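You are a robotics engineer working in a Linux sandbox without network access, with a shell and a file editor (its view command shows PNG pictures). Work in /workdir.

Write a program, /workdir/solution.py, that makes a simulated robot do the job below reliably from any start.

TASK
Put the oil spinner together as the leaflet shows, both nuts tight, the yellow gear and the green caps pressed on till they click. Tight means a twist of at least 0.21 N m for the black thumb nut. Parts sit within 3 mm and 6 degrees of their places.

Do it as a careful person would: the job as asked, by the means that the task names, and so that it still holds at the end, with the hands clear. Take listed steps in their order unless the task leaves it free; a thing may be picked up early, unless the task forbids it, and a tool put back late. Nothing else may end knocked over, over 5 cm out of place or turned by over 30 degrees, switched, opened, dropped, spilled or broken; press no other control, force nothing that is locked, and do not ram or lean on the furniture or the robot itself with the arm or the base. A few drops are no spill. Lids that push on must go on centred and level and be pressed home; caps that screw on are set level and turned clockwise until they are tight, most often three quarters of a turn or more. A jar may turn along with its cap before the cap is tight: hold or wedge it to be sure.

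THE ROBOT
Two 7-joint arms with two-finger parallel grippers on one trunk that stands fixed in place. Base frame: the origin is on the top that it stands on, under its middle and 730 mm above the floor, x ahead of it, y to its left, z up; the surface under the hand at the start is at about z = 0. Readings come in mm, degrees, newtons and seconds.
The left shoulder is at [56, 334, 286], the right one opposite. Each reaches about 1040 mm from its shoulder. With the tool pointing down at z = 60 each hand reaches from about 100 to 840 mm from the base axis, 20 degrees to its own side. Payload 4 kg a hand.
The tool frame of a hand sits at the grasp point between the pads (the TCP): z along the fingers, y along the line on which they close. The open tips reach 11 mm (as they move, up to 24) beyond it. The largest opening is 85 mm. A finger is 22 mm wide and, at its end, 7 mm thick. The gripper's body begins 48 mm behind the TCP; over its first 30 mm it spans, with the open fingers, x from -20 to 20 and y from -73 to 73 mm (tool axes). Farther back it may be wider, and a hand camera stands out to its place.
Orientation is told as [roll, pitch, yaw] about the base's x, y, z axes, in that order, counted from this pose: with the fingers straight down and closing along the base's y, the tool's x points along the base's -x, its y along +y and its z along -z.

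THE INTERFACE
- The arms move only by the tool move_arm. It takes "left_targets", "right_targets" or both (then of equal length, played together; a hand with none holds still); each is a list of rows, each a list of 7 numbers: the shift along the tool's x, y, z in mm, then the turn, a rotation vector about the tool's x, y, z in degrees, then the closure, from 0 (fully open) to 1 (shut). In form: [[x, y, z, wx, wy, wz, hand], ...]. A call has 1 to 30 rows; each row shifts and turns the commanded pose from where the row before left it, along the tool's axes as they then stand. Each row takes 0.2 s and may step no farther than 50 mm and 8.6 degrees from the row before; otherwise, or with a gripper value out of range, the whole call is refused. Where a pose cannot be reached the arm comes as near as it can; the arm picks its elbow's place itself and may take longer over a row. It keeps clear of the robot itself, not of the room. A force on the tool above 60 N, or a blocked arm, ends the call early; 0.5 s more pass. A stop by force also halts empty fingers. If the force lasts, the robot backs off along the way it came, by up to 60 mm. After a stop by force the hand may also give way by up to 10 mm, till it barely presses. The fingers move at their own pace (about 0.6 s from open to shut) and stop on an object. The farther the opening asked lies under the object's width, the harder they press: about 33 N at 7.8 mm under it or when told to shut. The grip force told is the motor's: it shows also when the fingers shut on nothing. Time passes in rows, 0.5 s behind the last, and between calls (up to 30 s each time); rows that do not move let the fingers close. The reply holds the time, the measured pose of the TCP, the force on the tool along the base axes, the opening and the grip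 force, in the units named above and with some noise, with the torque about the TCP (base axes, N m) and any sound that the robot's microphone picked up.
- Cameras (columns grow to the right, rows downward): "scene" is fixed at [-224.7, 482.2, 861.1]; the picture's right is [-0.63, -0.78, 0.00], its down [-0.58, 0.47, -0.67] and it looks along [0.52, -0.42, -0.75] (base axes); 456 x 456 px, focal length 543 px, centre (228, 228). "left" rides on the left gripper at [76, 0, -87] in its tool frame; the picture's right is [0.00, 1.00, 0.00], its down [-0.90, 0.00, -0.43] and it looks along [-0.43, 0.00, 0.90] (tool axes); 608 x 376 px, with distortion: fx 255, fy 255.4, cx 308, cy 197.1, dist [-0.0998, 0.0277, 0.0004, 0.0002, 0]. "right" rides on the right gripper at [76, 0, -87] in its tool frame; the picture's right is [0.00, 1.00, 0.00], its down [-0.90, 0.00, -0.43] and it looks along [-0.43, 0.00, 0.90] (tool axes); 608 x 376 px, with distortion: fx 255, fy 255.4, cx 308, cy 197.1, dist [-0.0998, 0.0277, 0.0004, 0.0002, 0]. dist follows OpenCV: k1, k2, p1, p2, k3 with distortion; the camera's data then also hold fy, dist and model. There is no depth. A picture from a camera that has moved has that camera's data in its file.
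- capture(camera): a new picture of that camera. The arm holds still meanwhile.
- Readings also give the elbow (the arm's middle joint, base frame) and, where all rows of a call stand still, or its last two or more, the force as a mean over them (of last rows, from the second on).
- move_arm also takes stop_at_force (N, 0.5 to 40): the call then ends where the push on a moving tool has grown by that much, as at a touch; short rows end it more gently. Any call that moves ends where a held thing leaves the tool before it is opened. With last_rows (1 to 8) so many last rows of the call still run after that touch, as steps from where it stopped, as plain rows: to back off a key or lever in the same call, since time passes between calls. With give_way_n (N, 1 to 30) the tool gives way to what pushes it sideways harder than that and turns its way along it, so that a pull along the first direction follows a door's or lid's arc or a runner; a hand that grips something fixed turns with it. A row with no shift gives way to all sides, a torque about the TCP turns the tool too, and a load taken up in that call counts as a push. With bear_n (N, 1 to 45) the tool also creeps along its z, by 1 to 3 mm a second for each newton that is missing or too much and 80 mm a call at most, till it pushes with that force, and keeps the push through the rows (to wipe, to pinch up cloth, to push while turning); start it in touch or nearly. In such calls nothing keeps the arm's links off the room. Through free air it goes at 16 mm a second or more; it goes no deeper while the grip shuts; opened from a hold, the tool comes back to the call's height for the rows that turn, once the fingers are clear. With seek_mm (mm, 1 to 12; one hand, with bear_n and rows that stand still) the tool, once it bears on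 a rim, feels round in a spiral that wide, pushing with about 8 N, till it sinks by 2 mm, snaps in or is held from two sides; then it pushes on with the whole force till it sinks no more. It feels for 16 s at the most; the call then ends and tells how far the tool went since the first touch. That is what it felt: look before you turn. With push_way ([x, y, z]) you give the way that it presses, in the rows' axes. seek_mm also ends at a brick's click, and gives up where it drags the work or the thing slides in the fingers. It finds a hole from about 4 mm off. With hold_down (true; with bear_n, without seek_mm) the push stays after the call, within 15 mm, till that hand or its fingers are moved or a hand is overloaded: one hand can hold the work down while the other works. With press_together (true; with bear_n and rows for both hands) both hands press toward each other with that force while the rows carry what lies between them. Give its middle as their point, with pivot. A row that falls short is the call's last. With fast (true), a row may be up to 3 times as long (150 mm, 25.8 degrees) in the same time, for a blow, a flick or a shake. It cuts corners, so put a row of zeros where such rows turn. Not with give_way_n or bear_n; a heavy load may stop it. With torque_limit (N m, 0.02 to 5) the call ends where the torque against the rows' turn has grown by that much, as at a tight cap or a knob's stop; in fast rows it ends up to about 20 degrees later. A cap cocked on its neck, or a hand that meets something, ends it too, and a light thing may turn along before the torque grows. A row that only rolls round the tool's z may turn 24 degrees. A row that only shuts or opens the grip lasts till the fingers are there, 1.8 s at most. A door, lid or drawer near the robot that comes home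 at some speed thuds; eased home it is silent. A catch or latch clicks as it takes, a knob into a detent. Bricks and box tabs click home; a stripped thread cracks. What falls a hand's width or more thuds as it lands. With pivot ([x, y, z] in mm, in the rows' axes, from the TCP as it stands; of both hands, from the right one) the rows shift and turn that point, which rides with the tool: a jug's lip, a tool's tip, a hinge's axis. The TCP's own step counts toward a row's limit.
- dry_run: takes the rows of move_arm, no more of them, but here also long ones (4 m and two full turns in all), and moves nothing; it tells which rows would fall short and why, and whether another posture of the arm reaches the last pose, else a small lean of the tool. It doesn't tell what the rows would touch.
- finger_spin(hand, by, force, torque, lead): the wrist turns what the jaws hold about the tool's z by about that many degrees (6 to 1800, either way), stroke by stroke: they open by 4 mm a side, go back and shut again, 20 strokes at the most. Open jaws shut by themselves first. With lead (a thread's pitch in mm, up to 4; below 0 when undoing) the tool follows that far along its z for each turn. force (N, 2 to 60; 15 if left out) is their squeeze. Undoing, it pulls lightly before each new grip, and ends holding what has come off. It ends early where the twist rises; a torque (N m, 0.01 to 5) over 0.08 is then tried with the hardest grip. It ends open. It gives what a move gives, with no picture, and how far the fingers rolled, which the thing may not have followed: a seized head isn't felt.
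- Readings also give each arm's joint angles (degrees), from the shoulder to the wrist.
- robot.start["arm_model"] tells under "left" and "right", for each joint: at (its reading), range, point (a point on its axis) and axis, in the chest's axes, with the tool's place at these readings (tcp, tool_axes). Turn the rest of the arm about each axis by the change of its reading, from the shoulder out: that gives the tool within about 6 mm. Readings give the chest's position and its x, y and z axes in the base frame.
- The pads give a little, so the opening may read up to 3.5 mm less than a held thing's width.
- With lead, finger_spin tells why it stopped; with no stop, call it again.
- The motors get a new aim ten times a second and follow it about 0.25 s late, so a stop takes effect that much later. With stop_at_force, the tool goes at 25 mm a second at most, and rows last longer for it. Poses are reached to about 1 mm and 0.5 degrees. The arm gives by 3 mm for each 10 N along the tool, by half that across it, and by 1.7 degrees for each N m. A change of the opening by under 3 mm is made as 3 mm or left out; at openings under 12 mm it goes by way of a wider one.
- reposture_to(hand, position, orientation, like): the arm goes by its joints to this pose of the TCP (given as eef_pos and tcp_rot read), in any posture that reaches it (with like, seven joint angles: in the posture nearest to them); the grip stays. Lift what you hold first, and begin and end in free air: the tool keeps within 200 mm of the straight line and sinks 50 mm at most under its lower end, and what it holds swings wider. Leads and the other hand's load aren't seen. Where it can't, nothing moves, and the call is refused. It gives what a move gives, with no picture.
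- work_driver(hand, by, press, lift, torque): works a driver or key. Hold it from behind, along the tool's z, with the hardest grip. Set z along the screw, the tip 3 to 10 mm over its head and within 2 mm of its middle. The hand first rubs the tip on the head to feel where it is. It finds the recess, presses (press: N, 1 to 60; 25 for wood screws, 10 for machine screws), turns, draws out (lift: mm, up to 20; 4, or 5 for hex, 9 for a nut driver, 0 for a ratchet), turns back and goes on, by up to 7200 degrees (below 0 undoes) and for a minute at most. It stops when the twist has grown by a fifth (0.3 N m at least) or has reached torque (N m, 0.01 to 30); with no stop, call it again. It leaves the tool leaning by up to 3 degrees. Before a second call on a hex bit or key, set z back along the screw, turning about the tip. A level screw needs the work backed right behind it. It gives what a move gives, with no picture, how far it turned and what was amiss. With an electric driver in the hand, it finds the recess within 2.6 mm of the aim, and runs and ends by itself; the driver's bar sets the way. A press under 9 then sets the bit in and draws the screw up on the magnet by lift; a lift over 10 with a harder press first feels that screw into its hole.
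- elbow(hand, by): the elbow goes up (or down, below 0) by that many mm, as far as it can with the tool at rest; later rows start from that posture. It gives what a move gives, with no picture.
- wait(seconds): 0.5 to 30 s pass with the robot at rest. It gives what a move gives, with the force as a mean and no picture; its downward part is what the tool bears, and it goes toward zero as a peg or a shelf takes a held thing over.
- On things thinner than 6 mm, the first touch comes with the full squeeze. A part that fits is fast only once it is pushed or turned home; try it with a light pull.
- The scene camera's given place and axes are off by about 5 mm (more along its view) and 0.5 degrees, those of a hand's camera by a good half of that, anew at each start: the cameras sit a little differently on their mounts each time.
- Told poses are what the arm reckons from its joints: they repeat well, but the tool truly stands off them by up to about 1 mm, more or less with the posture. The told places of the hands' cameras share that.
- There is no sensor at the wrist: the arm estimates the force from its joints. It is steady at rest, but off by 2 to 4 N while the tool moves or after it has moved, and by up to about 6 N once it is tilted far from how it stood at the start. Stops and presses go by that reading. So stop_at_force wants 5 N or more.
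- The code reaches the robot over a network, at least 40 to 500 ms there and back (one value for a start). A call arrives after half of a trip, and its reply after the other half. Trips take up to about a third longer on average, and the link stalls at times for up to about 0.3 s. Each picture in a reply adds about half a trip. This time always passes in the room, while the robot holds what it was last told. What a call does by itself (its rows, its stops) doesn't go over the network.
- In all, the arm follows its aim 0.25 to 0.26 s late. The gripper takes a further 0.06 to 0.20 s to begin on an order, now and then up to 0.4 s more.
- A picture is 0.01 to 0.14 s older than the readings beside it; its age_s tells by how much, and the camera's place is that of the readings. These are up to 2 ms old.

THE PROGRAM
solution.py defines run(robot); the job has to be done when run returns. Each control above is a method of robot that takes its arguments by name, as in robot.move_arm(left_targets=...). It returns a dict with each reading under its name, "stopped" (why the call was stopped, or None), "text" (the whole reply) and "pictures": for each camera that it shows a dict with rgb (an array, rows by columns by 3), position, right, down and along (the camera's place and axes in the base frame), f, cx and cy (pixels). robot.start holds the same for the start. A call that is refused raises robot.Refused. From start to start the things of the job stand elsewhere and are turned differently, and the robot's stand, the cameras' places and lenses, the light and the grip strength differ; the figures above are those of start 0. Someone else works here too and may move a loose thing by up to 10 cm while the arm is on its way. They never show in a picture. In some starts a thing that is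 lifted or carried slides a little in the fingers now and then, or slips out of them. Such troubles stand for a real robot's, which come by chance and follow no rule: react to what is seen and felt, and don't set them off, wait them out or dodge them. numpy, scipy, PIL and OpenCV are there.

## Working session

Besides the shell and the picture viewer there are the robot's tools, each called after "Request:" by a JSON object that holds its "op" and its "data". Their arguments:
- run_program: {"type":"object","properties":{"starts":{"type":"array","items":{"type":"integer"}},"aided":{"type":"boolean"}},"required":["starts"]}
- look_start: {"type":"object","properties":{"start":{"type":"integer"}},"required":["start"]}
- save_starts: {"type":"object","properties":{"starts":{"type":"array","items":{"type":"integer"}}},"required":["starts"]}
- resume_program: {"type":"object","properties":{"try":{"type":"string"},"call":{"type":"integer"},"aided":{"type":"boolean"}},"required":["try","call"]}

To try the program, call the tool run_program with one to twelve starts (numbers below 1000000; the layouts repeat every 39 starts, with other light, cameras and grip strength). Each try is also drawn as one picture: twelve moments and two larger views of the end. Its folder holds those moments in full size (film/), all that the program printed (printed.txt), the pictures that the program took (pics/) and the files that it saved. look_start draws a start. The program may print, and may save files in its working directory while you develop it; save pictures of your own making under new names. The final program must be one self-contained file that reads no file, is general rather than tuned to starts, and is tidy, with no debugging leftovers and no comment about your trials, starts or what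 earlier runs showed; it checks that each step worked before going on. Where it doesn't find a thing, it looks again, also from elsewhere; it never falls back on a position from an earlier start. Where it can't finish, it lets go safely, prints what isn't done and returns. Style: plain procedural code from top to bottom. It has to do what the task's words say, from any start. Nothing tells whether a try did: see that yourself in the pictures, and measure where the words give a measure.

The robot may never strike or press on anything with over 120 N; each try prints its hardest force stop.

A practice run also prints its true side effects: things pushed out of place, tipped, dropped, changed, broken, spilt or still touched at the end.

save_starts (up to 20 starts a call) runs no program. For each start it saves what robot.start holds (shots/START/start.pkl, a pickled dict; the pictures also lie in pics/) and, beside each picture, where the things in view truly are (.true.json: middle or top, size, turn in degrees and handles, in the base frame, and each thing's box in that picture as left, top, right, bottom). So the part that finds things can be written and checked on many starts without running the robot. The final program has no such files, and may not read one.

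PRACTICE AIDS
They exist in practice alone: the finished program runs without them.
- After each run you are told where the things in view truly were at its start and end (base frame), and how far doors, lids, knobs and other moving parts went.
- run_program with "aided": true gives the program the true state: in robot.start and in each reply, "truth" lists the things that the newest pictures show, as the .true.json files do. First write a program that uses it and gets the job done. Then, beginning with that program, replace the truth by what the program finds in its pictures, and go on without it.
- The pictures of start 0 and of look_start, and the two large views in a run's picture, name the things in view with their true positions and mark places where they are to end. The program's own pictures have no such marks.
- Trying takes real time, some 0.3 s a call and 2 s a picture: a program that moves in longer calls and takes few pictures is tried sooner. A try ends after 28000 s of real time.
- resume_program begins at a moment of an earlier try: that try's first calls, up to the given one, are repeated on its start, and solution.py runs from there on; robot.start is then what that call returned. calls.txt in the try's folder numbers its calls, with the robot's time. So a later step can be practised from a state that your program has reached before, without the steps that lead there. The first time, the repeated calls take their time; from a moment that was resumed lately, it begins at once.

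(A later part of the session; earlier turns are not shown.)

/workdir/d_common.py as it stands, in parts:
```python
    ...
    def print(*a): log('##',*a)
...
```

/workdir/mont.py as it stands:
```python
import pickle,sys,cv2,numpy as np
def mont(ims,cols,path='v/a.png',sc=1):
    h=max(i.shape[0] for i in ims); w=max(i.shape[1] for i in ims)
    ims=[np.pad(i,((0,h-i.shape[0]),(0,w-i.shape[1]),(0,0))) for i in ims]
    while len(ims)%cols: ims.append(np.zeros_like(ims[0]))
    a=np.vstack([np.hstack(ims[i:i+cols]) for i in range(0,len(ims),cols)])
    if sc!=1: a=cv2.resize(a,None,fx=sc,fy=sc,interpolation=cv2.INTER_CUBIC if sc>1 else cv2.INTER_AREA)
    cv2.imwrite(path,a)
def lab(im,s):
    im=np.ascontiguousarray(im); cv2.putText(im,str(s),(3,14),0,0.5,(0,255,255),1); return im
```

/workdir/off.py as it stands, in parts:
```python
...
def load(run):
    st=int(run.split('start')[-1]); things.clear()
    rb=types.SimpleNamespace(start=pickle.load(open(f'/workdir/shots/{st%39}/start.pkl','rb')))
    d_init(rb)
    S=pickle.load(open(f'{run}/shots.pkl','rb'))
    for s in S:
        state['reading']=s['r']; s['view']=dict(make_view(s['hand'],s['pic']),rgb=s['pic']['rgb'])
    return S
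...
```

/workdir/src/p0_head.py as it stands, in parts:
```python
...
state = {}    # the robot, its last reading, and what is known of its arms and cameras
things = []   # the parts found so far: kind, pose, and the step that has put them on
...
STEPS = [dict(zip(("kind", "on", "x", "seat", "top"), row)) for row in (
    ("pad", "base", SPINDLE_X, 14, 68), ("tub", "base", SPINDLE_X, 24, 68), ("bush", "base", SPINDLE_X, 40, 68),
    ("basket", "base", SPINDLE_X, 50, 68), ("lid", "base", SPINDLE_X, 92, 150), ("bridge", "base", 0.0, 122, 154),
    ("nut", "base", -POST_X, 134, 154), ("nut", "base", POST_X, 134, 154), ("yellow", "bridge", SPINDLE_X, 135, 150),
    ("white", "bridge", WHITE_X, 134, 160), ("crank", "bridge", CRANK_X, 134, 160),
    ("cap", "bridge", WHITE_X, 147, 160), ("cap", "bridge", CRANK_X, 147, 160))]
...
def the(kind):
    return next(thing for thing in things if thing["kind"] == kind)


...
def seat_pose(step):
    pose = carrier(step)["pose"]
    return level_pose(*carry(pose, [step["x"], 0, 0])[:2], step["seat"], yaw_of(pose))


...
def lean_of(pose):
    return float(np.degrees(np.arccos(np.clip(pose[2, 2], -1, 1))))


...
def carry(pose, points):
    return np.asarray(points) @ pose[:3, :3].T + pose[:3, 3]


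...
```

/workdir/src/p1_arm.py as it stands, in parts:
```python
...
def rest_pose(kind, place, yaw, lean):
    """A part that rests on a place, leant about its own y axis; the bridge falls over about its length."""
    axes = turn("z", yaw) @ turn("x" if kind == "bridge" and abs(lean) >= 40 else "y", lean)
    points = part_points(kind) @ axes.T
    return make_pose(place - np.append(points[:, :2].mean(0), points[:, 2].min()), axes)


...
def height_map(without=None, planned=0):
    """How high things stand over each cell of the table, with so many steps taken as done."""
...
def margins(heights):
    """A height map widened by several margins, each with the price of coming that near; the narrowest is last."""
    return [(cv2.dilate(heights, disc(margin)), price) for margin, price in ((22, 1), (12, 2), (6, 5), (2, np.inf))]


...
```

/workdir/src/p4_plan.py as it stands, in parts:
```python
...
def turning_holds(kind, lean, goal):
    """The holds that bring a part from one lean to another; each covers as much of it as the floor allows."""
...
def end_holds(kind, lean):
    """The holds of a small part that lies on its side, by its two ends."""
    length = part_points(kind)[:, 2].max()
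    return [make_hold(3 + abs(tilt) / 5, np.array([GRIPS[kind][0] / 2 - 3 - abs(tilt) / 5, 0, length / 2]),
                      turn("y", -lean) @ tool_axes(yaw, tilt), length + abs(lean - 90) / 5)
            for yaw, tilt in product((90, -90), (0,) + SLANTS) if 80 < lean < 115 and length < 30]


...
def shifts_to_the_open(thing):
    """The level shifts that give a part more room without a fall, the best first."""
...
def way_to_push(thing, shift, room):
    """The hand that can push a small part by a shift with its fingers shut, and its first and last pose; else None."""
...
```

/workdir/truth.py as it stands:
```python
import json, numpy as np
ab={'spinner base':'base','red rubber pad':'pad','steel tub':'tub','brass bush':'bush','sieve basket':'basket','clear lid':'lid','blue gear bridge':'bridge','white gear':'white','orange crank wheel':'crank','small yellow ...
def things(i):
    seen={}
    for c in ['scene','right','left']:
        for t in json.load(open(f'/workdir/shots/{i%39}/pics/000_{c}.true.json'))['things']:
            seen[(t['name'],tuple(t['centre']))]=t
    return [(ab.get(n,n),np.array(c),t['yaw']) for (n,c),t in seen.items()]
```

```bash
cd /workdir; cat > t36.py <<'E'
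from off import *
from multiprocessing import Pool
import time
T,st=pickle.load(open('v/345.pkl','rb')); things[:]=T; state.update(st)
for s in STEPS[2:6]: the(s['kind']).update(pose=seat_pose(s))
def ways_for(thing):
    kind, lean, room = thing["kind"], lean_of(thing["pose"]), margins(height_map(thing))
    loose = partial(askew, thing)
    for n,((search, vary), goal) in enumerate(product(((open_ways, list), (open_ways, cramped), (open_ways, loose),(ways_from_aside, cramped), (ways_from_aside, loose)), [0,90])):
        if search(thing, vary(turning_holds(kind, lean, goal) + end_holds(kind, lean) * (goal == 90)), room): return 'hold%d'%(n//2)
    room=margins(height_map())
    for n,s in enumerate(shifts_to_the_open(thing)[:40]):
        if way_to_push(thing,s,room): return 'PUSH%d'%n
    return 'NONE'
def job(a):
    x,y,z,yaw=a; b=the('cap'); b['pose']=rest_pose('cap',carry(the('base')['pose'],[x,y,z]),yaw,90); return x,y,z,ways_for(b)
rng=np.random.default_rng(0); J=[]
while len(J)<56:
    x,y=rng.integers(-165,165),rng.integers(-85,85); on=abs(x)<139 and abs(y)<55; r=np.hypot(x+29,y)
    if not on and abs(x)<149 and abs(y)<65: continue
    if on and (r<80 or np.hypot(abs(x)-121,y)<20):
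        if 26<r<62 and rng.random()<.3: J.append((int(x),int(y),101.5,rng.integers(360)))
        continue
    J.append((int(x),int(y),14*int(on),rng.integers(360)))
with Pool(2) as p: R=p.map(job,J,1)
for k in ('hold','PUSH','NONE'): print(k,sum(r[3].startswith(k) for r in R),[r for r in R if r[3].startswith(k)] if k!='hold' else '')
E
time OMP_NUM_THREADS=1 timeout 570 python3 t36.py
```

```text
hold 46 
PUSH 1 [(-108, -70, 0, 'PUSH13')]
NONE 9 [(-67, -4, 101.5, 'NONE'), (56, 4, 14, 'NONE'), (70, 20, 14, 'NONE'), (-17, 67, 0, 'NONE'), (-149, -23, 0, 'NONE'), (150, -24, 0, 'NONE'), (-90, -4, 101.5, 'NONE'), (51, -10, 14, 'NONE'), (49, -27, 14, 'NONE')]
real	5m3.006s
user	9m21.629s
sys	0m0.800s
```

```bash
cd /workdir; ls; ls src; wc -l src/*; cat src/p*.py > /tmp/cur.py; diff final_1.py /tmp/cur.py
```

```text
__pycache__
ana.py
cam.py
col.py
d_common.py
dbg.py
det.py
dist.py
e1.py
ed.py
final_1.py
lastpics.py
mk.sh
mont.py
off.py
off_old.py
pics
reg.py
rep.py
rep2.sh
runs
shots
sim.py
sim_old.py
simall.sh
solution.py
src
src_old2
src_old3
src_old4
src_old5
src_old6
src_old7
src_old8
st.py
start0
t1.py
t10.py
t11.py
t12.py
t13.py
t14.py
t15.py
t16.py
t17.py
t18.py
t19.py
t2.py
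t20.py
t21.py
t22.py
t23.py
t24.py
t25.py
t26.py
t27.py
t28.py
t29.py
t3.py
t30.py
t31.py
t32.py
t33.py
t34.py
t35.py
t36.py
t4.py
t5.py
t6.py
t7.py
t8.py
t9.py
tab.py
tab2.py
tab3.py
truth.py
tune.py
v
vw.py
x1.py
x10.py
x2.py
x3.py
x4.py
x5.py
x6.py
x7.py
x8.py
x9.py
x_lib.py
p0_head.py
p1_arm.py
p2_see.py
p3_find.py
p4_plan.py
p5_hand.py
p6_run.py
   155 src/p0_head.py
   434 src/p1_arm.py
   258 src/p2_see.py
   370 src/p3_find.py
   271 src/p4_plan.py
   494 src/p5_hand.py
   124 src/p6_run.py
  2106 total
78c78
< NUT_PITCH, NUT_TWIST = 1.5, 0.38
---
> NUT_PITCH, NUT_TWIST = 1.5, 0.42
1363a1364,1370
> def meets_a_part(thing, points, shift, margin):
>     """Whether points come within a margin of any part but this one as they move by a shift."""
>     near = sorted((part for part in things if part is not thing and apart(part["pose"], thing["pose"]) < 300),
>                   key=lambda part: part["kind"] not in LARGE)
>     return any(hidden_by(SHAPES[part["kind"]], part["pose"], points, points + shift, margin).any() for part in near)
> 
> 
1367,1368d1373
<     near = sorted((part for part in things if part is not thing and apart(part["pose"], thing["pose"]) < 300),
<                   key=lambda part: part["kind"] not in LARGE)
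1379,1380c1384
<         if min(costs.values(), default=np.inf) == np.inf or any(
<                 hidden_by(SHAPES[part["kind"]], part["pose"], low, low + entry, 2).any() for part in near):
---
>         if min(costs.values(), default=np.inf) == np.inf or meets_a_part(thing, low, entry, 2):
1390a1395,1423
> def shifts_to_the_open(thing):
>     """The level shifts that give a part more room without a fall, the best first."""
>     heights, points = height_map(thing), carry(thing["pose"], part_points(thing["kind"]))
>     floor, middle = points[:, 2].min(), points.mean(0)
>     space = cv2.distanceTransform(((heights < floor + 8) & ~under_robot()).astype(np.uint8), cv2.DIST_L2, 5) * CELL
>     shifts = [far * turn("z", yaw)[:, 0] for far, yaw in product((25, 35, 50, 65), ALL_TURNS)]
>     shifts = [shift for shift in shifts if space[cells(middle + shift)] > space[cells(middle)] + 3
>               and heights[cells(middle + shift)] > floor - 20
>               and not meets_a_part(thing, points + 3 * UP + 3 * unit(shift), shift, 0)]
>     return sorted(shifts, key=lambda shift: np.linalg.norm(shift) / 5 - min(space[cells(middle + shift)], 60))
> 
> 
> def way_to_push(thing, shift, room):
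>     """The hand that can push a small part by a shift with its fingers shut, and its first and last pose; else None."""
>     part, points, ahead = carry(thing["pose"], part_points(thing["kind"])), hand_points(0), unit(shift)
>     for tilt, yaw, aside, run_up in product((0, 10, -10) + SLANTS + (60, -60), (90, -90, 0, 180), (0, 3, -3, 6, -6), (30, 60)):
>         axes = tool_axes(np.degrees(np.arctan2(ahead[1], ahead[0])) + yaw, tilt)
>         tips = np.append(part[:, :2].mean(0), part[:, 2].min() + 4 + abs(tilt) / 5) + aside * np.cross(UP, ahead)
>         tools = np.array([make_pose(tips + way - finger_reach(0) * axes[:, 2], axes)
>                           for way in (-run_up * ahead, shift - 18 * ahead)])
>         for hand in HANDS:
>             if (np.isfinite(rate_tools(hand, tools[:1], 0, HOVER, room, 1.0)[0]) and reachable(hand, tools, points, 1.0).all()
>                     and headroom(tools, points, state["clutter"]).min() > 0.2
>                     and not meets_a_part(thing, carry(tools[0], points), tools[1, :3, 3] - tools[0, :3, 3], 1)
>                     and gets_to(hand, shifted(tools[0], z=HOVER), points, room[-1][0])):
>                 return hand, *tools
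>     return None
> 
> 
1712a1746,1769
> def push(hand, first, last):
>     """Lowers the shut fingers to a pose, pushes from there to another one, and withdraws the same way."""
>     wake(hand, round_shoulder(hand, first)[3])
>     set_fingers(hand, 0)
>     travel(hand, shifted(first, z=HOVER))
>     settle(hand, shifted(first, z=HOVER))
>     if not lower(hand, HOVER, 5.0, 12):
>         creep(hand, last, 3.0, 12)
>         creep(hand, first, 4.0, 25)
>     rise(hand, HOVER)
> 
> 
> def push_out(thing):
>     """Pushes a small part out of a tight place if there is a way; it has to be looked for again then."""
>     room = margins(height_map())
>     for shift in shifts_to_the_open(thing)[:40] if thing["kind"] not in LARGE else []:
>         way = way_to_push(thing, shift, room)
>         if way:
>             thing["lost"] = True
>             push(*way)
>             thing["pose"] = level_pose(*(thing["pose"][:3, 3] + shift)[:2], 0, yaw_of(thing["pose"]))
>             return
> 
> 
1716c1773,1774
<         raise Trouble(f"no hand can take the {NAMES[thing['kind']]}")
---
>         push_out(thing)
>         raise Trouble(f"no hand can take the {NAMES[thing['kind']]} as it lies")
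1741,1746c1799
<     wake(hand, round_shoulder(hand, tools[0])[3])
<     set_fingers(hand, 0)
<     travel(hand, shifted(tools[0], z=HOVER))
<     if not lower(hand, HOVER, 5.0, 12):
<         creep(hand, tools[-1], 3.0, 12)
<     rise(hand, HOVER)
---
>     push(hand, tools[0], tools[-1])
1802,1804c1855,1857
<     """Turns the nut between the fingers down its stud till it is tight."""
<     over = tool(hand)[2, 3] - thing["pose"][2, 3]
<     for _ in range(6):
---
>     """Turns the nut between the fingers down its stud till the twist, which is only estimated, has stopped it twice."""
>     home, stops = tool(hand)[2, 3] - thing["pose"][2, 3] + step["seat"], 0
>     for _ in range(7):
1806,1807c1859,1861
<         thing["pose"][2, 3] = tool(hand)[2, 3] - over
<         if "stopped:" in told or thing["pose"][2, 3] < step["seat"] - 9:
---
>         tight = "rose to the torque" in told or "too hard" in told
>         stops = stops + 1 if tight else 0
>         if stops == 2 or not tight and ("stopped:" in told or tool(hand)[2, 3] < home - 9):
1809c1863,1866
<     thing["fast"] = "rose to the torque" in told or "too hard" in told
---
>         if tight and tool(hand)[2, 3] > home + 2:    # the fingers have crept up the nut
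>             set_fingers(hand, seat_holds("nut")[0]["open"])
>             lower(hand, tool(hand)[2, 3] - home, 3.0, 12)
>     thing["fast"], thing["pose"][2, 3] = stops == 2, step["seat"]
1864c1921
<         thing["fast"] = lower(hand, HOVER + 25, 1.0, PRESS) or clicked()
---
>         thing["fast"] = lower(hand, HOVER + 25, 1.0, PRESS + 5) or clicked()
```

```bash
cd /workdir; cat src/p0_head.py src/p1_arm.py
```

```text
"""Puts the oil spinner together as its leaflet shows.

Lengths are in mm, angles in degrees, forces in N. A pose is a 4 x 4 matrix in the base frame.
A part's own frame has its origin in the middle of its underside.
"""
from functools import lru_cache, partial
from itertools import islice, product

import cv2
import numpy as np
from scipy.linalg import block_diag
from scipy.spatial.transform import Rotation

HANDS = ("left", "right")
UP = np.array([0.0, 0.0, 1.0])
TOOL_DOWN = np.diag([-1.0, 1.0, -1.0])

state = {}    # the robot, its last reading, and what is known of its arms and cameras
things = []   # the parts found so far: kind, pose, and the step that has put them on


class Trouble(Exception):
    """A step did not work as planned."""


# ---------------------------------------------------------------- the parts' shapes

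def cylinder(r, z0, z1, x=0.0, bore=0.0, bevel=0.0, edges="top foot side"):
    return dict(r=r, z0=z0, z1=z1, x=x, bore=bore, bevel=bevel, edges=edges.split())


def block(length, width, z0, z1, bevel=0.0):
    return dict(half=(length / 2, width / 2), z0=z0, z1=z1, x=0.0, bevel=bevel, edges=["top"])


def hole(r, z, x=0.0):
    return dict(r=r, z0=z, z1=z, x=x, bore=0.0, bevel=0.0, edges=["hole" if z else "mouth"])


POST_X, SPINDLE_X, WHITE_X, CRANK_X, HANDLE_X = 121.0, -29.0, 1.0, 51.0, 22.5

SHAPES = {
    "base": [block(277.5, 109.6, 0, 14, bevel=3.0),
             cylinder(9.9, 14, 122, -POST_X, edges="side"), cylinder(9.9, 14, 122, POST_X, edges="side"),
             cylinder(3.9, 122, 154, -POST_X, edges="side"), cylinder(3.9, 122, 154, POST_X, edges="side"),
             cylinder(10, 14, 40, SPINDLE_X, edges="side"), cylinder(3.9, 40, 68, SPINDLE_X, edges="side")],
    "pad": [cylinder(27.9, 0, 10, edges="top"), hole(10.8, 10)],
    "tub": [cylinder(70.5, 0, 74, bore=68.2, bevel=1.0, edges="top bore"), cylinder(68, 0, 3, edges="")],
    "bush": [cylinder(10.7, 0, 10, edges="top side"), hole(4.6, 10), hole(4.6, 0)],
    "basket": [cylinder(55.5, 0, 46, bore=53, bevel=1.0, edges="top"), cylinder(54, 0, 3, edges=""),
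               cylinder(8, 3, 40, edges=""), cylinder(4, 40, 100, edges="")],
    "lid": [cylinder(72, 0, 9.5, edges="top"), cylinder(15.8, 5, 26, edges="top side")],
    "bridge": [block(274, 32, 0, 12), hole(4.6, 12, -POST_X), hole(4.6, 12, POST_X), hole(4.6, 12, SPINDLE_X),
               hole(4.6, 0, -POST_X), hole(4.6, 0, POST_X), hole(4.6, 0, SPINDLE_X),
               cylinder(3.9, 12, 38, WHITE_X, edges="side"), cylinder(3.9, 12, 38, CRANK_X, edges="side")],
    "nut": [cylinder(13.8, 6, 16, edges="top"), cylinder(8, 0, 6, edges=""), hole(4.0, 16), hole(4.0, 0)],
    "yellow": [cylinder(12.4, 0, 11.5, edges="top"), cylinder(9, 11.5, 23, bevel=3.7, edges="top side"), hole(4, 0)],
    "white": [cylinder(18.8, 0, 12, edges="top"), hole(4.2, 12)],
    "crank": [cylinder(32.4, 0, 12, edges="top"), hole(4.1, 12), cylinder(6.8, 12, 46, HANDLE_X, bevel=2.8)],
    "cap": [cylinder(8, 0, 18, bevel=4.0), hole(4.2, 0)],
}
COUNT = {kind: 2 if kind in ("nut", "cap") else 1 for kind in SHAPES}
RESTS = dict(cap=(90, 180), yellow=(90, 110, 180), nut=(45, 90, 180), bush=(90,), white=(90,), crank=(90, 148),
             basket=(90, 136), bridge=(90, 115, -90, -115))    # the leans at which a part that tips over comes to rest
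TURNED = ("base", "bridge", "crank")    # parts that are not round
NAMES = dict(base="base", pad="red pad", tub="steel tub", bush="brass bush", basket="sieve basket", lid="lid",
             bridge="gear bridge", nut="thumb nut", yellow="yellow gear", white="white gear", crank="crank wheel",
             cap="green cap")

# The leaflet's steps: the part, what carries it and where along that, the height of its underside
# when it is home, and the height of the peg that it goes over.
STEPS = [dict(zip(("kind", "on", "x", "seat", "top"), row)) for row in (
    ("pad", "base", SPINDLE_X, 14, 68), ("tub", "base", SPINDLE_X, 24, 68), ("bush", "base", SPINDLE_X, 40, 68),
    ("basket", "base", SPINDLE_X, 50, 68), ("lid", "base", SPINDLE_X, 92, 150), ("bridge", "base", 0.0, 122, 154),
    ("nut", "base", -POST_X, 134, 154), ("nut", "base", POST_X, 134, 154), ("yellow", "bridge", SPINDLE_X, 135, 150),
    ("white", "bridge", WHITE_X, 134, 160), ("crank", "bridge", CRANK_X, 134, 160),
    ("cap", "bridge", WHITE_X, 147, 160), ("cap", "bridge", CRANK_X, 147, 160))]
NUT_PITCH, NUT_TWIST = 1.5, 0.42
PRESSED, PRESS = ("yellow", "cap"), 33.0


def the(kind):
    return next(thing for thing in things if thing["kind"] == kind)


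def carrier(step):
    """The part whose peg a step uses; the base stands in for the bridge until that is on."""
    return the(step["on"]) if the(step["on"])["step"] else the("base")


def seat_pose(step):
    pose = carrier(step)["pose"]
    return level_pose(*carry(pose, [step["x"], 0, 0])[:2], step["seat"], yaw_of(pose))


# ---------------------------------------------------------------- poses

def make_pose(position, rotation=np.eye(3)):
    pose = np.eye(4)
    pose[:3, :3], pose[:3, 3] = rotation, position
    return pose


def turn(axis, angle):
    return Rotation.from_euler(axis, angle, degrees=True).as_matrix()


def level_pose(x, y, z=0.0, yaw=0.0):
    return make_pose([x, y, z], turn("z", yaw))


def tool_axes(yaw, tilt=0.0):
    """The tool pointing down, turned by yaw, then leant by tilt about the line on which it closes."""
    return turn("z", yaw) @ TOOL_DOWN @ turn("y", tilt)


def yaw_of(pose):
    """The turn about the vertical, told by the y axis, or by the x axis if that one lies much more level."""
    if abs(pose[2, 1]) > abs(pose[2, 0]) + 0.5:
        return float(np.degrees(np.arctan2(pose[1, 0], pose[0, 0])))
    return float(np.degrees(np.arctan2(-pose[0, 1], pose[1, 1])))


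def lean_of(pose):
    return float(np.degrees(np.arccos(np.clip(pose[2, 2], -1, 1))))


def fallen(pose):
    return lean_of(pose) > 2.5


def tipped(kind, lean):
    """Whether a part lies on its side or top at that lean, rather than propped."""
    return lean >= 40 and kind in RESTS


def wrap(angle):
    return (angle + 180.0) % 360.0 - 180.0


def shifted(pose, x=0.0, y=0.0, z=0.0):
    return level_pose(x, y, z) @ pose


def carry(pose, points):
    return np.asarray(points) @ pose[:3, :3].T + pose[:3, 3]


def unit(vectors):
    return vectors / (np.linalg.norm(vectors, axis=-1, keepdims=True) + 1e-12)


def apart(a, b):
    """The distance between two poses, seen from above."""
    return float(np.linalg.norm(a[:2, 3] - b[:2, 3]))


# ---------------------------------------------------------------- the arms and what is in their way

CELL, MAP_LOW, MAP_SIZE = 2.0, np.array([-300.0, -900.0]), (620, 1150)
WALL, TALLEST = 900.0, 270.0
MAST = [((0, 0, 0), (0, 0, 95), 62), ((-95, 0, 115), (40, 0, 115), 40),
        ((-11, 2, 126), (-54, 212, 610), 22), ((-54, 212, 610), (-54, 212, 790), 50)]
PARKED = [0.0, 0.0, 0.0, 30.0, 0.0, 62.0]


def read_arms():
    """Takes the shoulders, link lengths and joint senses from the robot's own model."""
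    start = state["robot"].start
    for hand in HANDS:
        model = start["arm_model"][hand]
        point = np.array(model["point"] + [model["tcp"]]) + start["chest position"]
        state[hand] = dict(
            shoulder=np.array([point[0, 0], point[0, 1], point[1, 2]]),
            links=[np.linalg.norm(point[b] - point[a]) for a, b in ((1, 3), (3, 5), (5, 7))],
            sense=np.sign(model["axis"][0][2]), opening=85.0, parked=False, mount=np.zeros(6), calibrated=False)


def other(hand):
    return HANDS[1 - HANDS.index(hand)]


def tool(hand):
    reading = state["reading"]
    return make_pose(reading[hand + "_eef_pos"], turn("xyz", reading[hand + "_tcp_rot"]) @ TOOL_DOWN)


def opening(hand):
    return state["reading"][hand + "_opening"]


def wrist_roll(hand):
    """The tool's yaw from the arm's swing as the last joint tells it: 180 in the middle of its range."""
    return 180 + state[hand]["sense"] * state["reading"][hand + "_joint angles"][6]


def finger_reach(width):
    """How far the finger tips reach beyond the TCP at an opening."""
    return 57.15 * np.cos(np.arcsin(width / 114.3 - 0.084)) - 32.0


def hand_blocks(width):
    """The hand as boxes (low corner, high corner) in the tool frame."""
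    half, tip = width / 2, finger_reach(width)
    boxes = [((-20, -42, -100), (20, 42, -46)), ((-40, -40, -200), (40, 40, -96)), ((-56, -20, -120), (-38, 20, -80)),
             ((40, -15, -120), (96, 15, -79)), ((36, -47, -170), (78, 47, -133))]
    for x, y0, y1, z0, z1 in ((11, half, half + 7.5, tip - 6, tip), (11, half, half + 14, tip - 40, tip - 6),
                              (19, half, half + 33, tip - 60, tip - 39),
                              (19, half, min(half + 46, 75), tip - 76, tip - 60),
                              (19, half, max(half + 33, 65), tip - 100, tip - 76)):
        boxes += [((-x, y0, z0), (x, y1, z1)), ((-x, -y1, z0), (x, -y0, z1))]
    return np.array(boxes, float)


def box_points(low, high, step=7.0):
    axes = [np.linspace(a, b, int(np.ceil((b - a) / step)) + 1) for a, b in zip(low, high)]
    points = np.stack(np.meshgrid(*axes), -1).reshape(-1, 3)
    return points[((points == low) | (points == high)).any(1)]


@lru_cache(None)
def hand_points(width):
    """Points on the hand and round the wrist, in the tool frame."""
    wrist = [turn("z", angle) @ [48, 0, z] for angle in range(0, 360, 30) for z in (-250, -310, -350)]
    return np.vstack([box_points(low, high, 7.0 if high[2] > -90 else 12.0) for low, high in hand_blocks(width)] + wrist)


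@lru_cache(None)
def part_points(kind):
    """Points on a part's underside and top."""
    points = []
    for solid in SHAPES[kind]:
        x, y = solid.get("half") or (solid["r"], solid["r"])
        grid = box_points((-x, -y, 0), (x, y, 0), 6.0)
        if "r" in solid:
            grid *= np.minimum(1, solid["r"] / (np.linalg.norm(grid, axis=1, keepdims=True) + 1e-9))
        points += [grid + [solid["x"], 0, solid["z0"]], grid + [solid["x"], 0, solid["z1"]]]
    return np.vstack(points)


def middle_of(kind, pose):
    return carry(pose, part_points(kind).mean(0))


def rest_pose(kind, place, yaw, lean):
    """A part that rests on a place, leant about its own y axis; the bridge falls over about its length."""
    axes = turn("z", yaw) @ turn("x" if kind == "bridge" and abs(lean) >= 40 else "y", lean)
    points = part_points(kind) @ axes.T
    return make_pose(place - np.append(points[:, :2].mean(0), points[:, 2].min()), axes)


def cells(points):
    index = np.round((np.asarray(points)[..., :2] - MAP_LOW) / CELL).astype(int)
    return np.clip(index[..., 0], 0, MAP_SIZE[0] - 1), np.clip(index[..., 1], 0, MAP_SIZE[1] - 1)


def disc(radius):
    n = int(round(radius / CELL))
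    return cv2.getStructuringElement(cv2.MORPH_ELLIPSE, (2 * n + 1, 2 * n + 1))


def draw_part(heights, kind, pose):
    """Raises a height map to a part's solids."""
    around = np.radians(np.arange(0, 360, 10))
    ring = np.stack([np.cos(around), np.sin(around), 0 * around], 1)
    for solid in SHAPES[kind]:
        if "half" in solid:
            outline = np.array([[1, 1, 0], [1, -1, 0], [-1, -1, 0], [-1, 1, 0]]) * [*solid["half"], 0]
        else:
            outline = ring * solid["r"]
        points = carry(pose, np.vstack([outline + [solid["x"], 0, z] for z in (solid["z0"], solid["z1"])]))
        corners = cv2.convexHull(np.stack(cells(points)[::-1], 1).astype(np.int32))
        mask = np.zeros(MAP_SIZE, np.uint8)
        if solid.get("bore") and pose[2, 2] > 0.99:
            cv2.polylines(mask, [corners], True, 1, 2)
        else:
            cv2.fillConvexPoly(mask, corners, 1)
        np.maximum(heights, points[:, 2].max(), out=heights, where=mask > 0)


def height_map(without=None, planned=0):
    """How high things stand over each cell of the table, with so many steps taken as done."""
    heights = state["clutter"].copy()
    for thing in things:
        if thing is not without:
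            draw_part(heights, thing["kind"], thing["pose"])
    for step in STEPS[:planned]:
        draw_part(heights, step["kind"], seat_pose(step))
    return heights


def postures(hand, poses):
    """Joint angles, elbows and wrists for tool poses, with the elbow straight above the arm's line."""
    arm = state[hand]
    upper, fore, last = arm["links"]
    wrist = poses[:, :3, 3] - last * poses[:, :3, 2]
    offset = wrist - arm["shoulder"]
    span = np.linalg.norm(offset, axis=1)
    swing = np.arctan2(offset[:, 1], offset[:, 0])
    bend = np.pi - np.arccos(np.clip((upper ** 2 + fore ** 2 - span ** 2) / (2 * upper * fore), -1, 1))
    lean = np.arccos(offset[:, 2] / span) - np.arccos(
        np.clip((upper ** 2 + span ** 2 - fore ** 2) / (2 * upper * span), -1, 1))
    forearm = Rotation.from_euler("ZY", np.stack([swing, lean + bend], 1)).as_matrix()
    rest = forearm.transpose(0, 2, 1) @ poses[:, :3, :3] @ np.diag([-1.0, -1.0, 1.0])
    twist = np.arctan(rest[:, 1, 2] / (rest[:, 0, 2] + 1e-9)) * (np.hypot(rest[:, 0, 2], rest[:, 1, 2]) > 0.03)
    rest = Rotation.from_euler("Z", -twist[:, None]).as_matrix() @ rest
    nod, roll = np.arctan2(rest[:, 0, 2], rest[:, 2, 2]), np.arctan2(rest[:, 1, 0], rest[:, 1, 1])
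    sense = arm["sense"]
    joints = np.degrees(np.stack([sense * swing, lean, 0 * lean, bend, -sense * twist, nod, -sense * roll], 1))
    elbow = arm["shoulder"] + upper * np.stack(
        [np.sin(lean) * np.cos(swing), np.sin(lean) * np.sin(swing), np.cos(lean)], 1)
    return joints, elbow, wrist


def gap_to_line(points, a, b):
    a, b = np.asarray(a, float), np.asarray(b, float)
    along = np.clip((points - a) @ (b - a) / ((b - a) @ (b - a)), 0, 1)
    return np.linalg.norm(points - a - along[..., None] * (b - a), axis=-1)


def reachable(hand, poses, points, slack=0.0):
    """Which tool poses the arm can take, with its links and the given tool points clear of the robot."""
    poses = np.asarray(poses)
    joints, elbow, wrist = postures(hand, poses)
    low = np.array([-150, -14, -1, 12, -50, -110, -162]) - slack * np.array([5, 6, 0, 3, 45, 4, 20])
    high = np.array([150, 110, 1, 142.5, 50, 110, 162]) + slack * np.array([5, 5, 0, 1.5, 45, 4, 20])
    good = ((joints >= low) & (joints <= high)).all(1)
    shoulder, far = state[hand]["shoulder"], state[other(hand)]["shoulder"]
    share = np.linspace(0, 1, 9)[:, None, None]
    links = np.concatenate([shoulder + share * (elbow - shoulder), elbow + share * (wrist - elbow),
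                            wrist + 0.45 * share * (poses[:, :3, 3] - wrist)])
    held = points[::5] @ poses[:, :3, :3].transpose(0, 2, 1) + poses[:, None, :3, 3]
    margin = 14 - 6 * slack
    for a, b, radius in MAST + [(far * [1, 1, 0], far + 440 * UP, 52)]:
        good &= gap_to_line(links, a, b).min(0) > radius + 46 + margin
        good &= gap_to_line(held, a, b).min(1) > radius + margin
    return good & (gap_to_line(held, shoulder * [1, 1, 0], shoulder).min(1) > 50 + margin)


def headroom(poses, points, heights):
    """For each pose, the least height of the tool points over a height map."""
    placed = points @ poses[:, :3, :3].transpose(0, 2, 1) + poses[:, None, :3, 3]
    return (placed[..., 2] - heights[cells(placed)]).min(1)


def margins(heights):
    """A height map widened by several margins, each with the price of coming that near; the narrowest is last."""
    return [(cv2.dilate(heights, disc(margin)), price) for margin, price in ((22, 1), (12, 2), (6, 5), (2, np.inf))]


def crowding(poses, points, room):
    """A cost for each pose: 0 with room all round, rising as things come near the points, infinite in touch."""
    cost, near = np.zeros(len(poses)), np.arange(len(poses))
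    for heights, price in room:
        near = near[headroom(poses[near], points, heights) < 0.2]
        cost[near] += price
    return cost


def round_shoulder(hand, pose):
    """A tool pose as the wrist's radius, swing and rise from the shoulder, and the tool's yaw from the swing and tilt."""
    offset = pose[:3, 3] - state[hand]["links"][2] * pose[:3, 2] - state[hand]["shoulder"]
    swing = np.degrees(np.arctan2(offset[1], offset[0]))
    tilt = np.degrees(np.arctan2(pose[2, 0], -pose[2, 2]))
    return np.array([np.hypot(*offset[:2]), swing, offset[2], (yaw_of(pose) - swing) % 360, tilt])


def sweep(hand, a, b, bulge, sink, points, heights):
    """Tool poses round the shoulder from a to b, just over a height map, and their cost; None if there is no such way.

    The way bulges outward by so much, and may sink to its lower end's height at once.
    """
    arm = state[hand]
    upper, fore, last = arm["links"]
    length = np.hypot(b[0] - a[0], np.radians(b[1] - a[1]) * max(a[0], b[0]))
    count = int(max(length / 12, abs(bulge) / 5, abs(b[3] - a[3] + b[1] - a[1]) / 4, abs(b[4] - a[4]) / 2, 2)) + 2
    share = np.linspace(0, 1, count)
    radius, swing, up, yaw, tilt = (a + share[:, None] * (b - a)).T
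    if sink:
        up[1:-1] = up.min()
    poses = np.array([make_pose([0, 0, 0], tool_axes(y + s, t)) for y, s, t in zip(yaw, swing, tilt)])
    outward = np.stack([np.cos(np.radians(swing)), np.sin(np.radians(swing)), 0 * swing], 1)
    ramp = 14 * np.maximum(0, abs(np.arange(count)[:, None] - np.arange(count)) - 2)
    inward = np.minimum(share, 1 - share)
    aside = bulge * np.minimum(1, 4 * inward)
    wary, midway = np.maximum(heights, state["big things"]), np.hypot(length * inward, aside) > 60
    lack = np.zeros(count)
    for _ in range(5):
        up = np.minimum((up + lack - ramp).max(1), 420)
        out = np.clip(radius + aside, 150 + 0.27 * up, np.sqrt((upper + fore - 5) ** 2 - up ** 2))
        up = np.maximum(up, np.sqrt(np.maximum(256 ** 2 - out ** 2, 0)))
        poses[:, :3, 3] = arm["shoulder"] + last * poses[:, :3, 2] + out[:, None] * outward + up[:, None] * UP
        for some, under in ((midway, wary), (~midway, heights)):
            lack[some] = np.maximum(0, 16 - headroom(poses[some], points, under))
        if lack.max() < 3:
            return (up.mean() + 0.3 * abs(bulge), list(poses)) if reachable(hand, poses, points, 1.0).all() else None
    return None


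def plan_route(hand, start, goal, points, heights, rolled=180.0):
    """Tool poses from start to goal: up, round the shoulder just over what stands there, and down."""
    a, b = round_shoulder(hand, start), round_shoulder(hand, goal)
    a[3] = rolled + wrap(a[3] - rolled)
    wide = np.maximum(heights, cv2.dilate(heights * (heights < WALL), disc(14)))
    best = np.inf, None
    for sink, bulge in product([True, False] if state["held"] else [False], (0, -90, 90, -200, 200, -330)):
        least = min(a[2], b[2]) if sink else (a[2] + b[2]) / 2
        if least + 0.3 * abs(bulge) + 15 < best[0]:
            best = min(best, sweep(hand, a, b, bulge, sink, points, wide) or best, key=lambda way: way[0])
    if best[1] is None:
        return None
    first, final = (shifted(end, z=max(0, near[2, 3] - end[2, 3]) * (1.0 if apart(end, near) < 3 else 0.5))
                    for end, near in ((start, best[1][0]), (goal, best[1][-1])))
    return [first] + best[1] + [final, goal]


def ready_pose(hand, yaw, tilt=0.0):
    """High over the table in front of the shoulder, a little toward the robot's middle."""
    x, y, _ = state[hand]["shoulder"]
    return make_pose([x + 310, 0.85 * y, 320], tool_axes(yaw - np.sign(y) * 9, tilt))


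def ready_for(hand, pose):
    """The ready pose with the wrist rolled and bent about as it is at another pose."""
    yaw, tilt = round_shoulder(hand, pose)[3:]
    return ready_pose(hand, np.clip(yaw, 40, 320), np.clip(tilt, -15, 15))


def gets_to(hand, pose, points, heights):
    return plan_route(hand, ready_for(hand, pose), pose, points, heights) is not None


def command(name, **arguments):
    """Calls the robot and keeps its reading."""
    try:
        reply = getattr(state["robot"], name)(**arguments)
    except state["robot"].Refused as refusal:
        raise Trouble(f"{name} was refused: {refusal}")
    if "left_eef_pos" in reply:
        state["reading"] = reply
    state["heard"] += "".join(line for line in reply["text"].splitlines() if line.startswith("heard"))
    return reply


def send_rows(hand, rows, **options):
    """Plays rows with the fingers as they were last set, till a call is stopped or falls short."""
    closure = float(np.clip(1 - state[hand]["opening"] / 85.0, 0, 1))
    for first in range(0, len(rows), 30):
        targets = [[*map(float, row), closure] for row in rows[first:first + 30]]
        reply = command("move_arm", **{hand + "_targets": targets}, **options)
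        if reply["stopped"] or "out of reach" in reply["text"]:
            break
    return reply


def rows_through(start, poses, step):
    """Rows that lead through the poses; short stretches that run on straight are joined."""
    def between(a, b):
        relative = np.linalg.inv(a) @ b
        return relative[:3, 3], Rotation.from_matrix(relative[:3, :3]).as_rotvec(degrees=True)

    rows, here, index = [], start, 0
    while index < len(poses):
        while index + 1 < len(poses):
            shift, spin = between(here, poses[index + 1])
            bend = gap_to_line(poses[index][:3, 3], here[:3, 3] + 1e-6, poses[index + 1][:3, 3])
            if np.linalg.norm(shift) > step or np.linalg.norm(spin) > 8.4 or bend > 1.5:
                break
            index += 1
        shift, spin = between(here, poses[index])
        parts = int(np.ceil(max(np.linalg.norm(shift) / step, np.linalg.norm(spin) / 8.4, 1)))
        for part in range(parts):
            rows.append([*Rotation.from_rotvec(-spin * part / parts, degrees=True).apply(shift / parts), *spin / parts])
        here, index = poses[index], index + 1
    return rows


def raise_elbow(hand):
    """The arm swings its elbow out as the tool turns; this brings it back over the arm's line."""
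    _, elbow, _ = postures(hand, tool(hand)[None])
    if np.linalg.norm(elbow[0] - state["reading"][hand + "_elbow"]) > 45:
        command("elbow", hand=hand, by=150)


def arrived(hand, pose):
    error = np.linalg.inv(tool(hand)) @ pose
    return np.linalg.norm(error[:3, 3]) < 5 and np.trace(error[:3, :3]) > 2.997


def follow(hand, poses, step=40.0):
    """Moves through free air, and checks that the tool has arrived."""
    while poses:
        turned = np.cumsum([abs(wrap(yaw_of(b) - yaw_of(a))) for a, b in zip([tool(hand)] + poses, poses)])
        count = max(1, int((turned < 90).sum()))
        stretch, poses = poses[:count], poses[count:]
        reply = send_rows(hand, rows_through(tool(hand), stretch, step))
        if not reply["stopped"] and "out of reach" not in reply["text"] and not arrived(hand, stretch[-1]):
            reply = send_rows(hand, rows_through(tool(hand), stretch[-1:], step))
        if reply["stopped"] and "left the tool" not in reply["stopped"]:
            state["shunned"].append(tool(hand)[:3, 3])
        if reply["stopped"] or not arrived(hand, stretch[-1]):
            raise Trouble(f"the {hand} hand did not arrive ({reply['stopped'] or 'out of reach'})")
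        if turned[count - 1] > 10:
            raise_elbow(hand)


def rise(hand, height, step=10.0):
    follow(hand, [shifted(tool(hand), z=height)], step)


def settle(hand, goal):
    """Corrects what is left over on the way to a pose; small errors only by half, as the joints stick."""
    for _ in range(4):
        here = tool(hand)
        error = goal[:3, 3] - here[:3, 3]
        spin = Rotation.from_matrix(goal[:3, :3] @ here[:3, :3].T).magnitude()
        if np.hypot(*error[:2]) < 0.4 and abs(error[2]) < 0.8 and spin < np.radians(0.15):
            break
        follow(hand, [make_pose(here[:3, 3] + error * (1.0 if np.linalg.norm(error) > 1.6 else 0.5), goal[:3, :3])])


def set_fingers(hand, width):
    state[hand]["opening"] = float(np.clip(width, 0, 85))
    send_rows(hand, [[0] * 6])


def reposture(hand, pose, joints):
    angles = Rotation.from_matrix(pose[:3, :3] @ TOOL_DOWN).as_euler("xyz", degrees=True)
    reply = command("reposture_to", hand=hand, position=pose[:3, 3].tolist(), orientation=angles.tolist(),
                    like=[float(angle) for angle in joints])
    if reply["stopped"]:
        raise Trouble(f"the {hand} arm was stopped: {reply['stopped']}")


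def park(hand):
    """Stands the arm upright, out of the other arm's way."""
    arm = state[hand]
    if arm["parked"]:
        return
    travel(hand, ready_pose(hand, np.clip(wrist_roll(hand), 40, 320)))
    roll = float(np.clip(state["reading"][hand + "_joint angles"][6], -150, 150))
    pose = make_pose(arm["shoulder"])
    for angle, length in zip(PARKED[1::2], arm["links"]):
        pose = pose @ make_pose([0, 0, 0], turn("y", angle)) @ make_pose([0, 0, length])
    reposture(hand, pose @ make_pose([0, 0, 0], turn("z", 180 - arm["sense"] * roll)), PARKED + [roll])
    arm["parked"] = True


def wake(hand, yaw=180.0):
    """Makes this arm the one that works; the other one is parked."""
    park(other(hand))
    if state[hand]["parked"]:
        pose = ready_pose(hand, np.clip(yaw, 40, 320))
        reposture(hand, pose, postures(hand, pose[None])[0][0])
        state[hand]["parked"] = False


def load_points(hand):
    """The hand's points together with those of the part that it holds."""
    points = hand_points(round(max(opening(hand), state[hand]["opening"])))
    if state["held"]:
        points = np.vstack([points, carry(state["held"]["hold"]["in_hand"], part_points(state["held"]["kind"]))])
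    return points


def unwind(hand):
    """Sets the upper arm's joints straight; where it has stood upright they are wound up against each other."""
    if abs(state["reading"][hand + "_joint angles"][2]) > 45:
        heights = height_map(state["held"])
        near = cv2.dilate(heights * (heights < WALL), disc(30))
        rise(hand, max(1, 50 - headroom(tool(hand)[None], load_points(hand), near)[0]), 25.0)
        reposture(hand, tool(hand), postures(hand, tool(hand)[None])[0][0])


def travel(hand, goal):
    """Takes the hand, with what it holds, to a pose over all that stands between; if need be by its ready place."""
    if state[hand]["parked"]:
        wake(hand, round_shoulder(hand, goal)[3])
    unwind(hand)
    points, heights, start, rolled = load_points(hand), height_map(state["held"]), tool(hand), wrist_roll(hand)
    legs = [plan_route(hand, start, goal, points, heights, rolled)]
    if not all(legs):
        stops = [start, ready_pose(hand, np.clip(rolled, 40, 320), round_shoulder(hand, start)[4] / 2),
                 ready_for(hand, goal), goal]
        legs = [plan_route(hand, a, b, points, heights, rolled if a is start else 180) for a, b in zip(stops, stops[1:])]
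        legs[0] = legs[0] or plan_route(hand, *stops[:2], points, np.minimum(heights, TALLEST), rolled)
    if not all(legs):
        raise Trouble(f"the {hand} hand has no way to {np.round(goal[:3, 3])}")
    follow(hand, sum(legs, []), 30.0 if state["held"] else 45.0)
```

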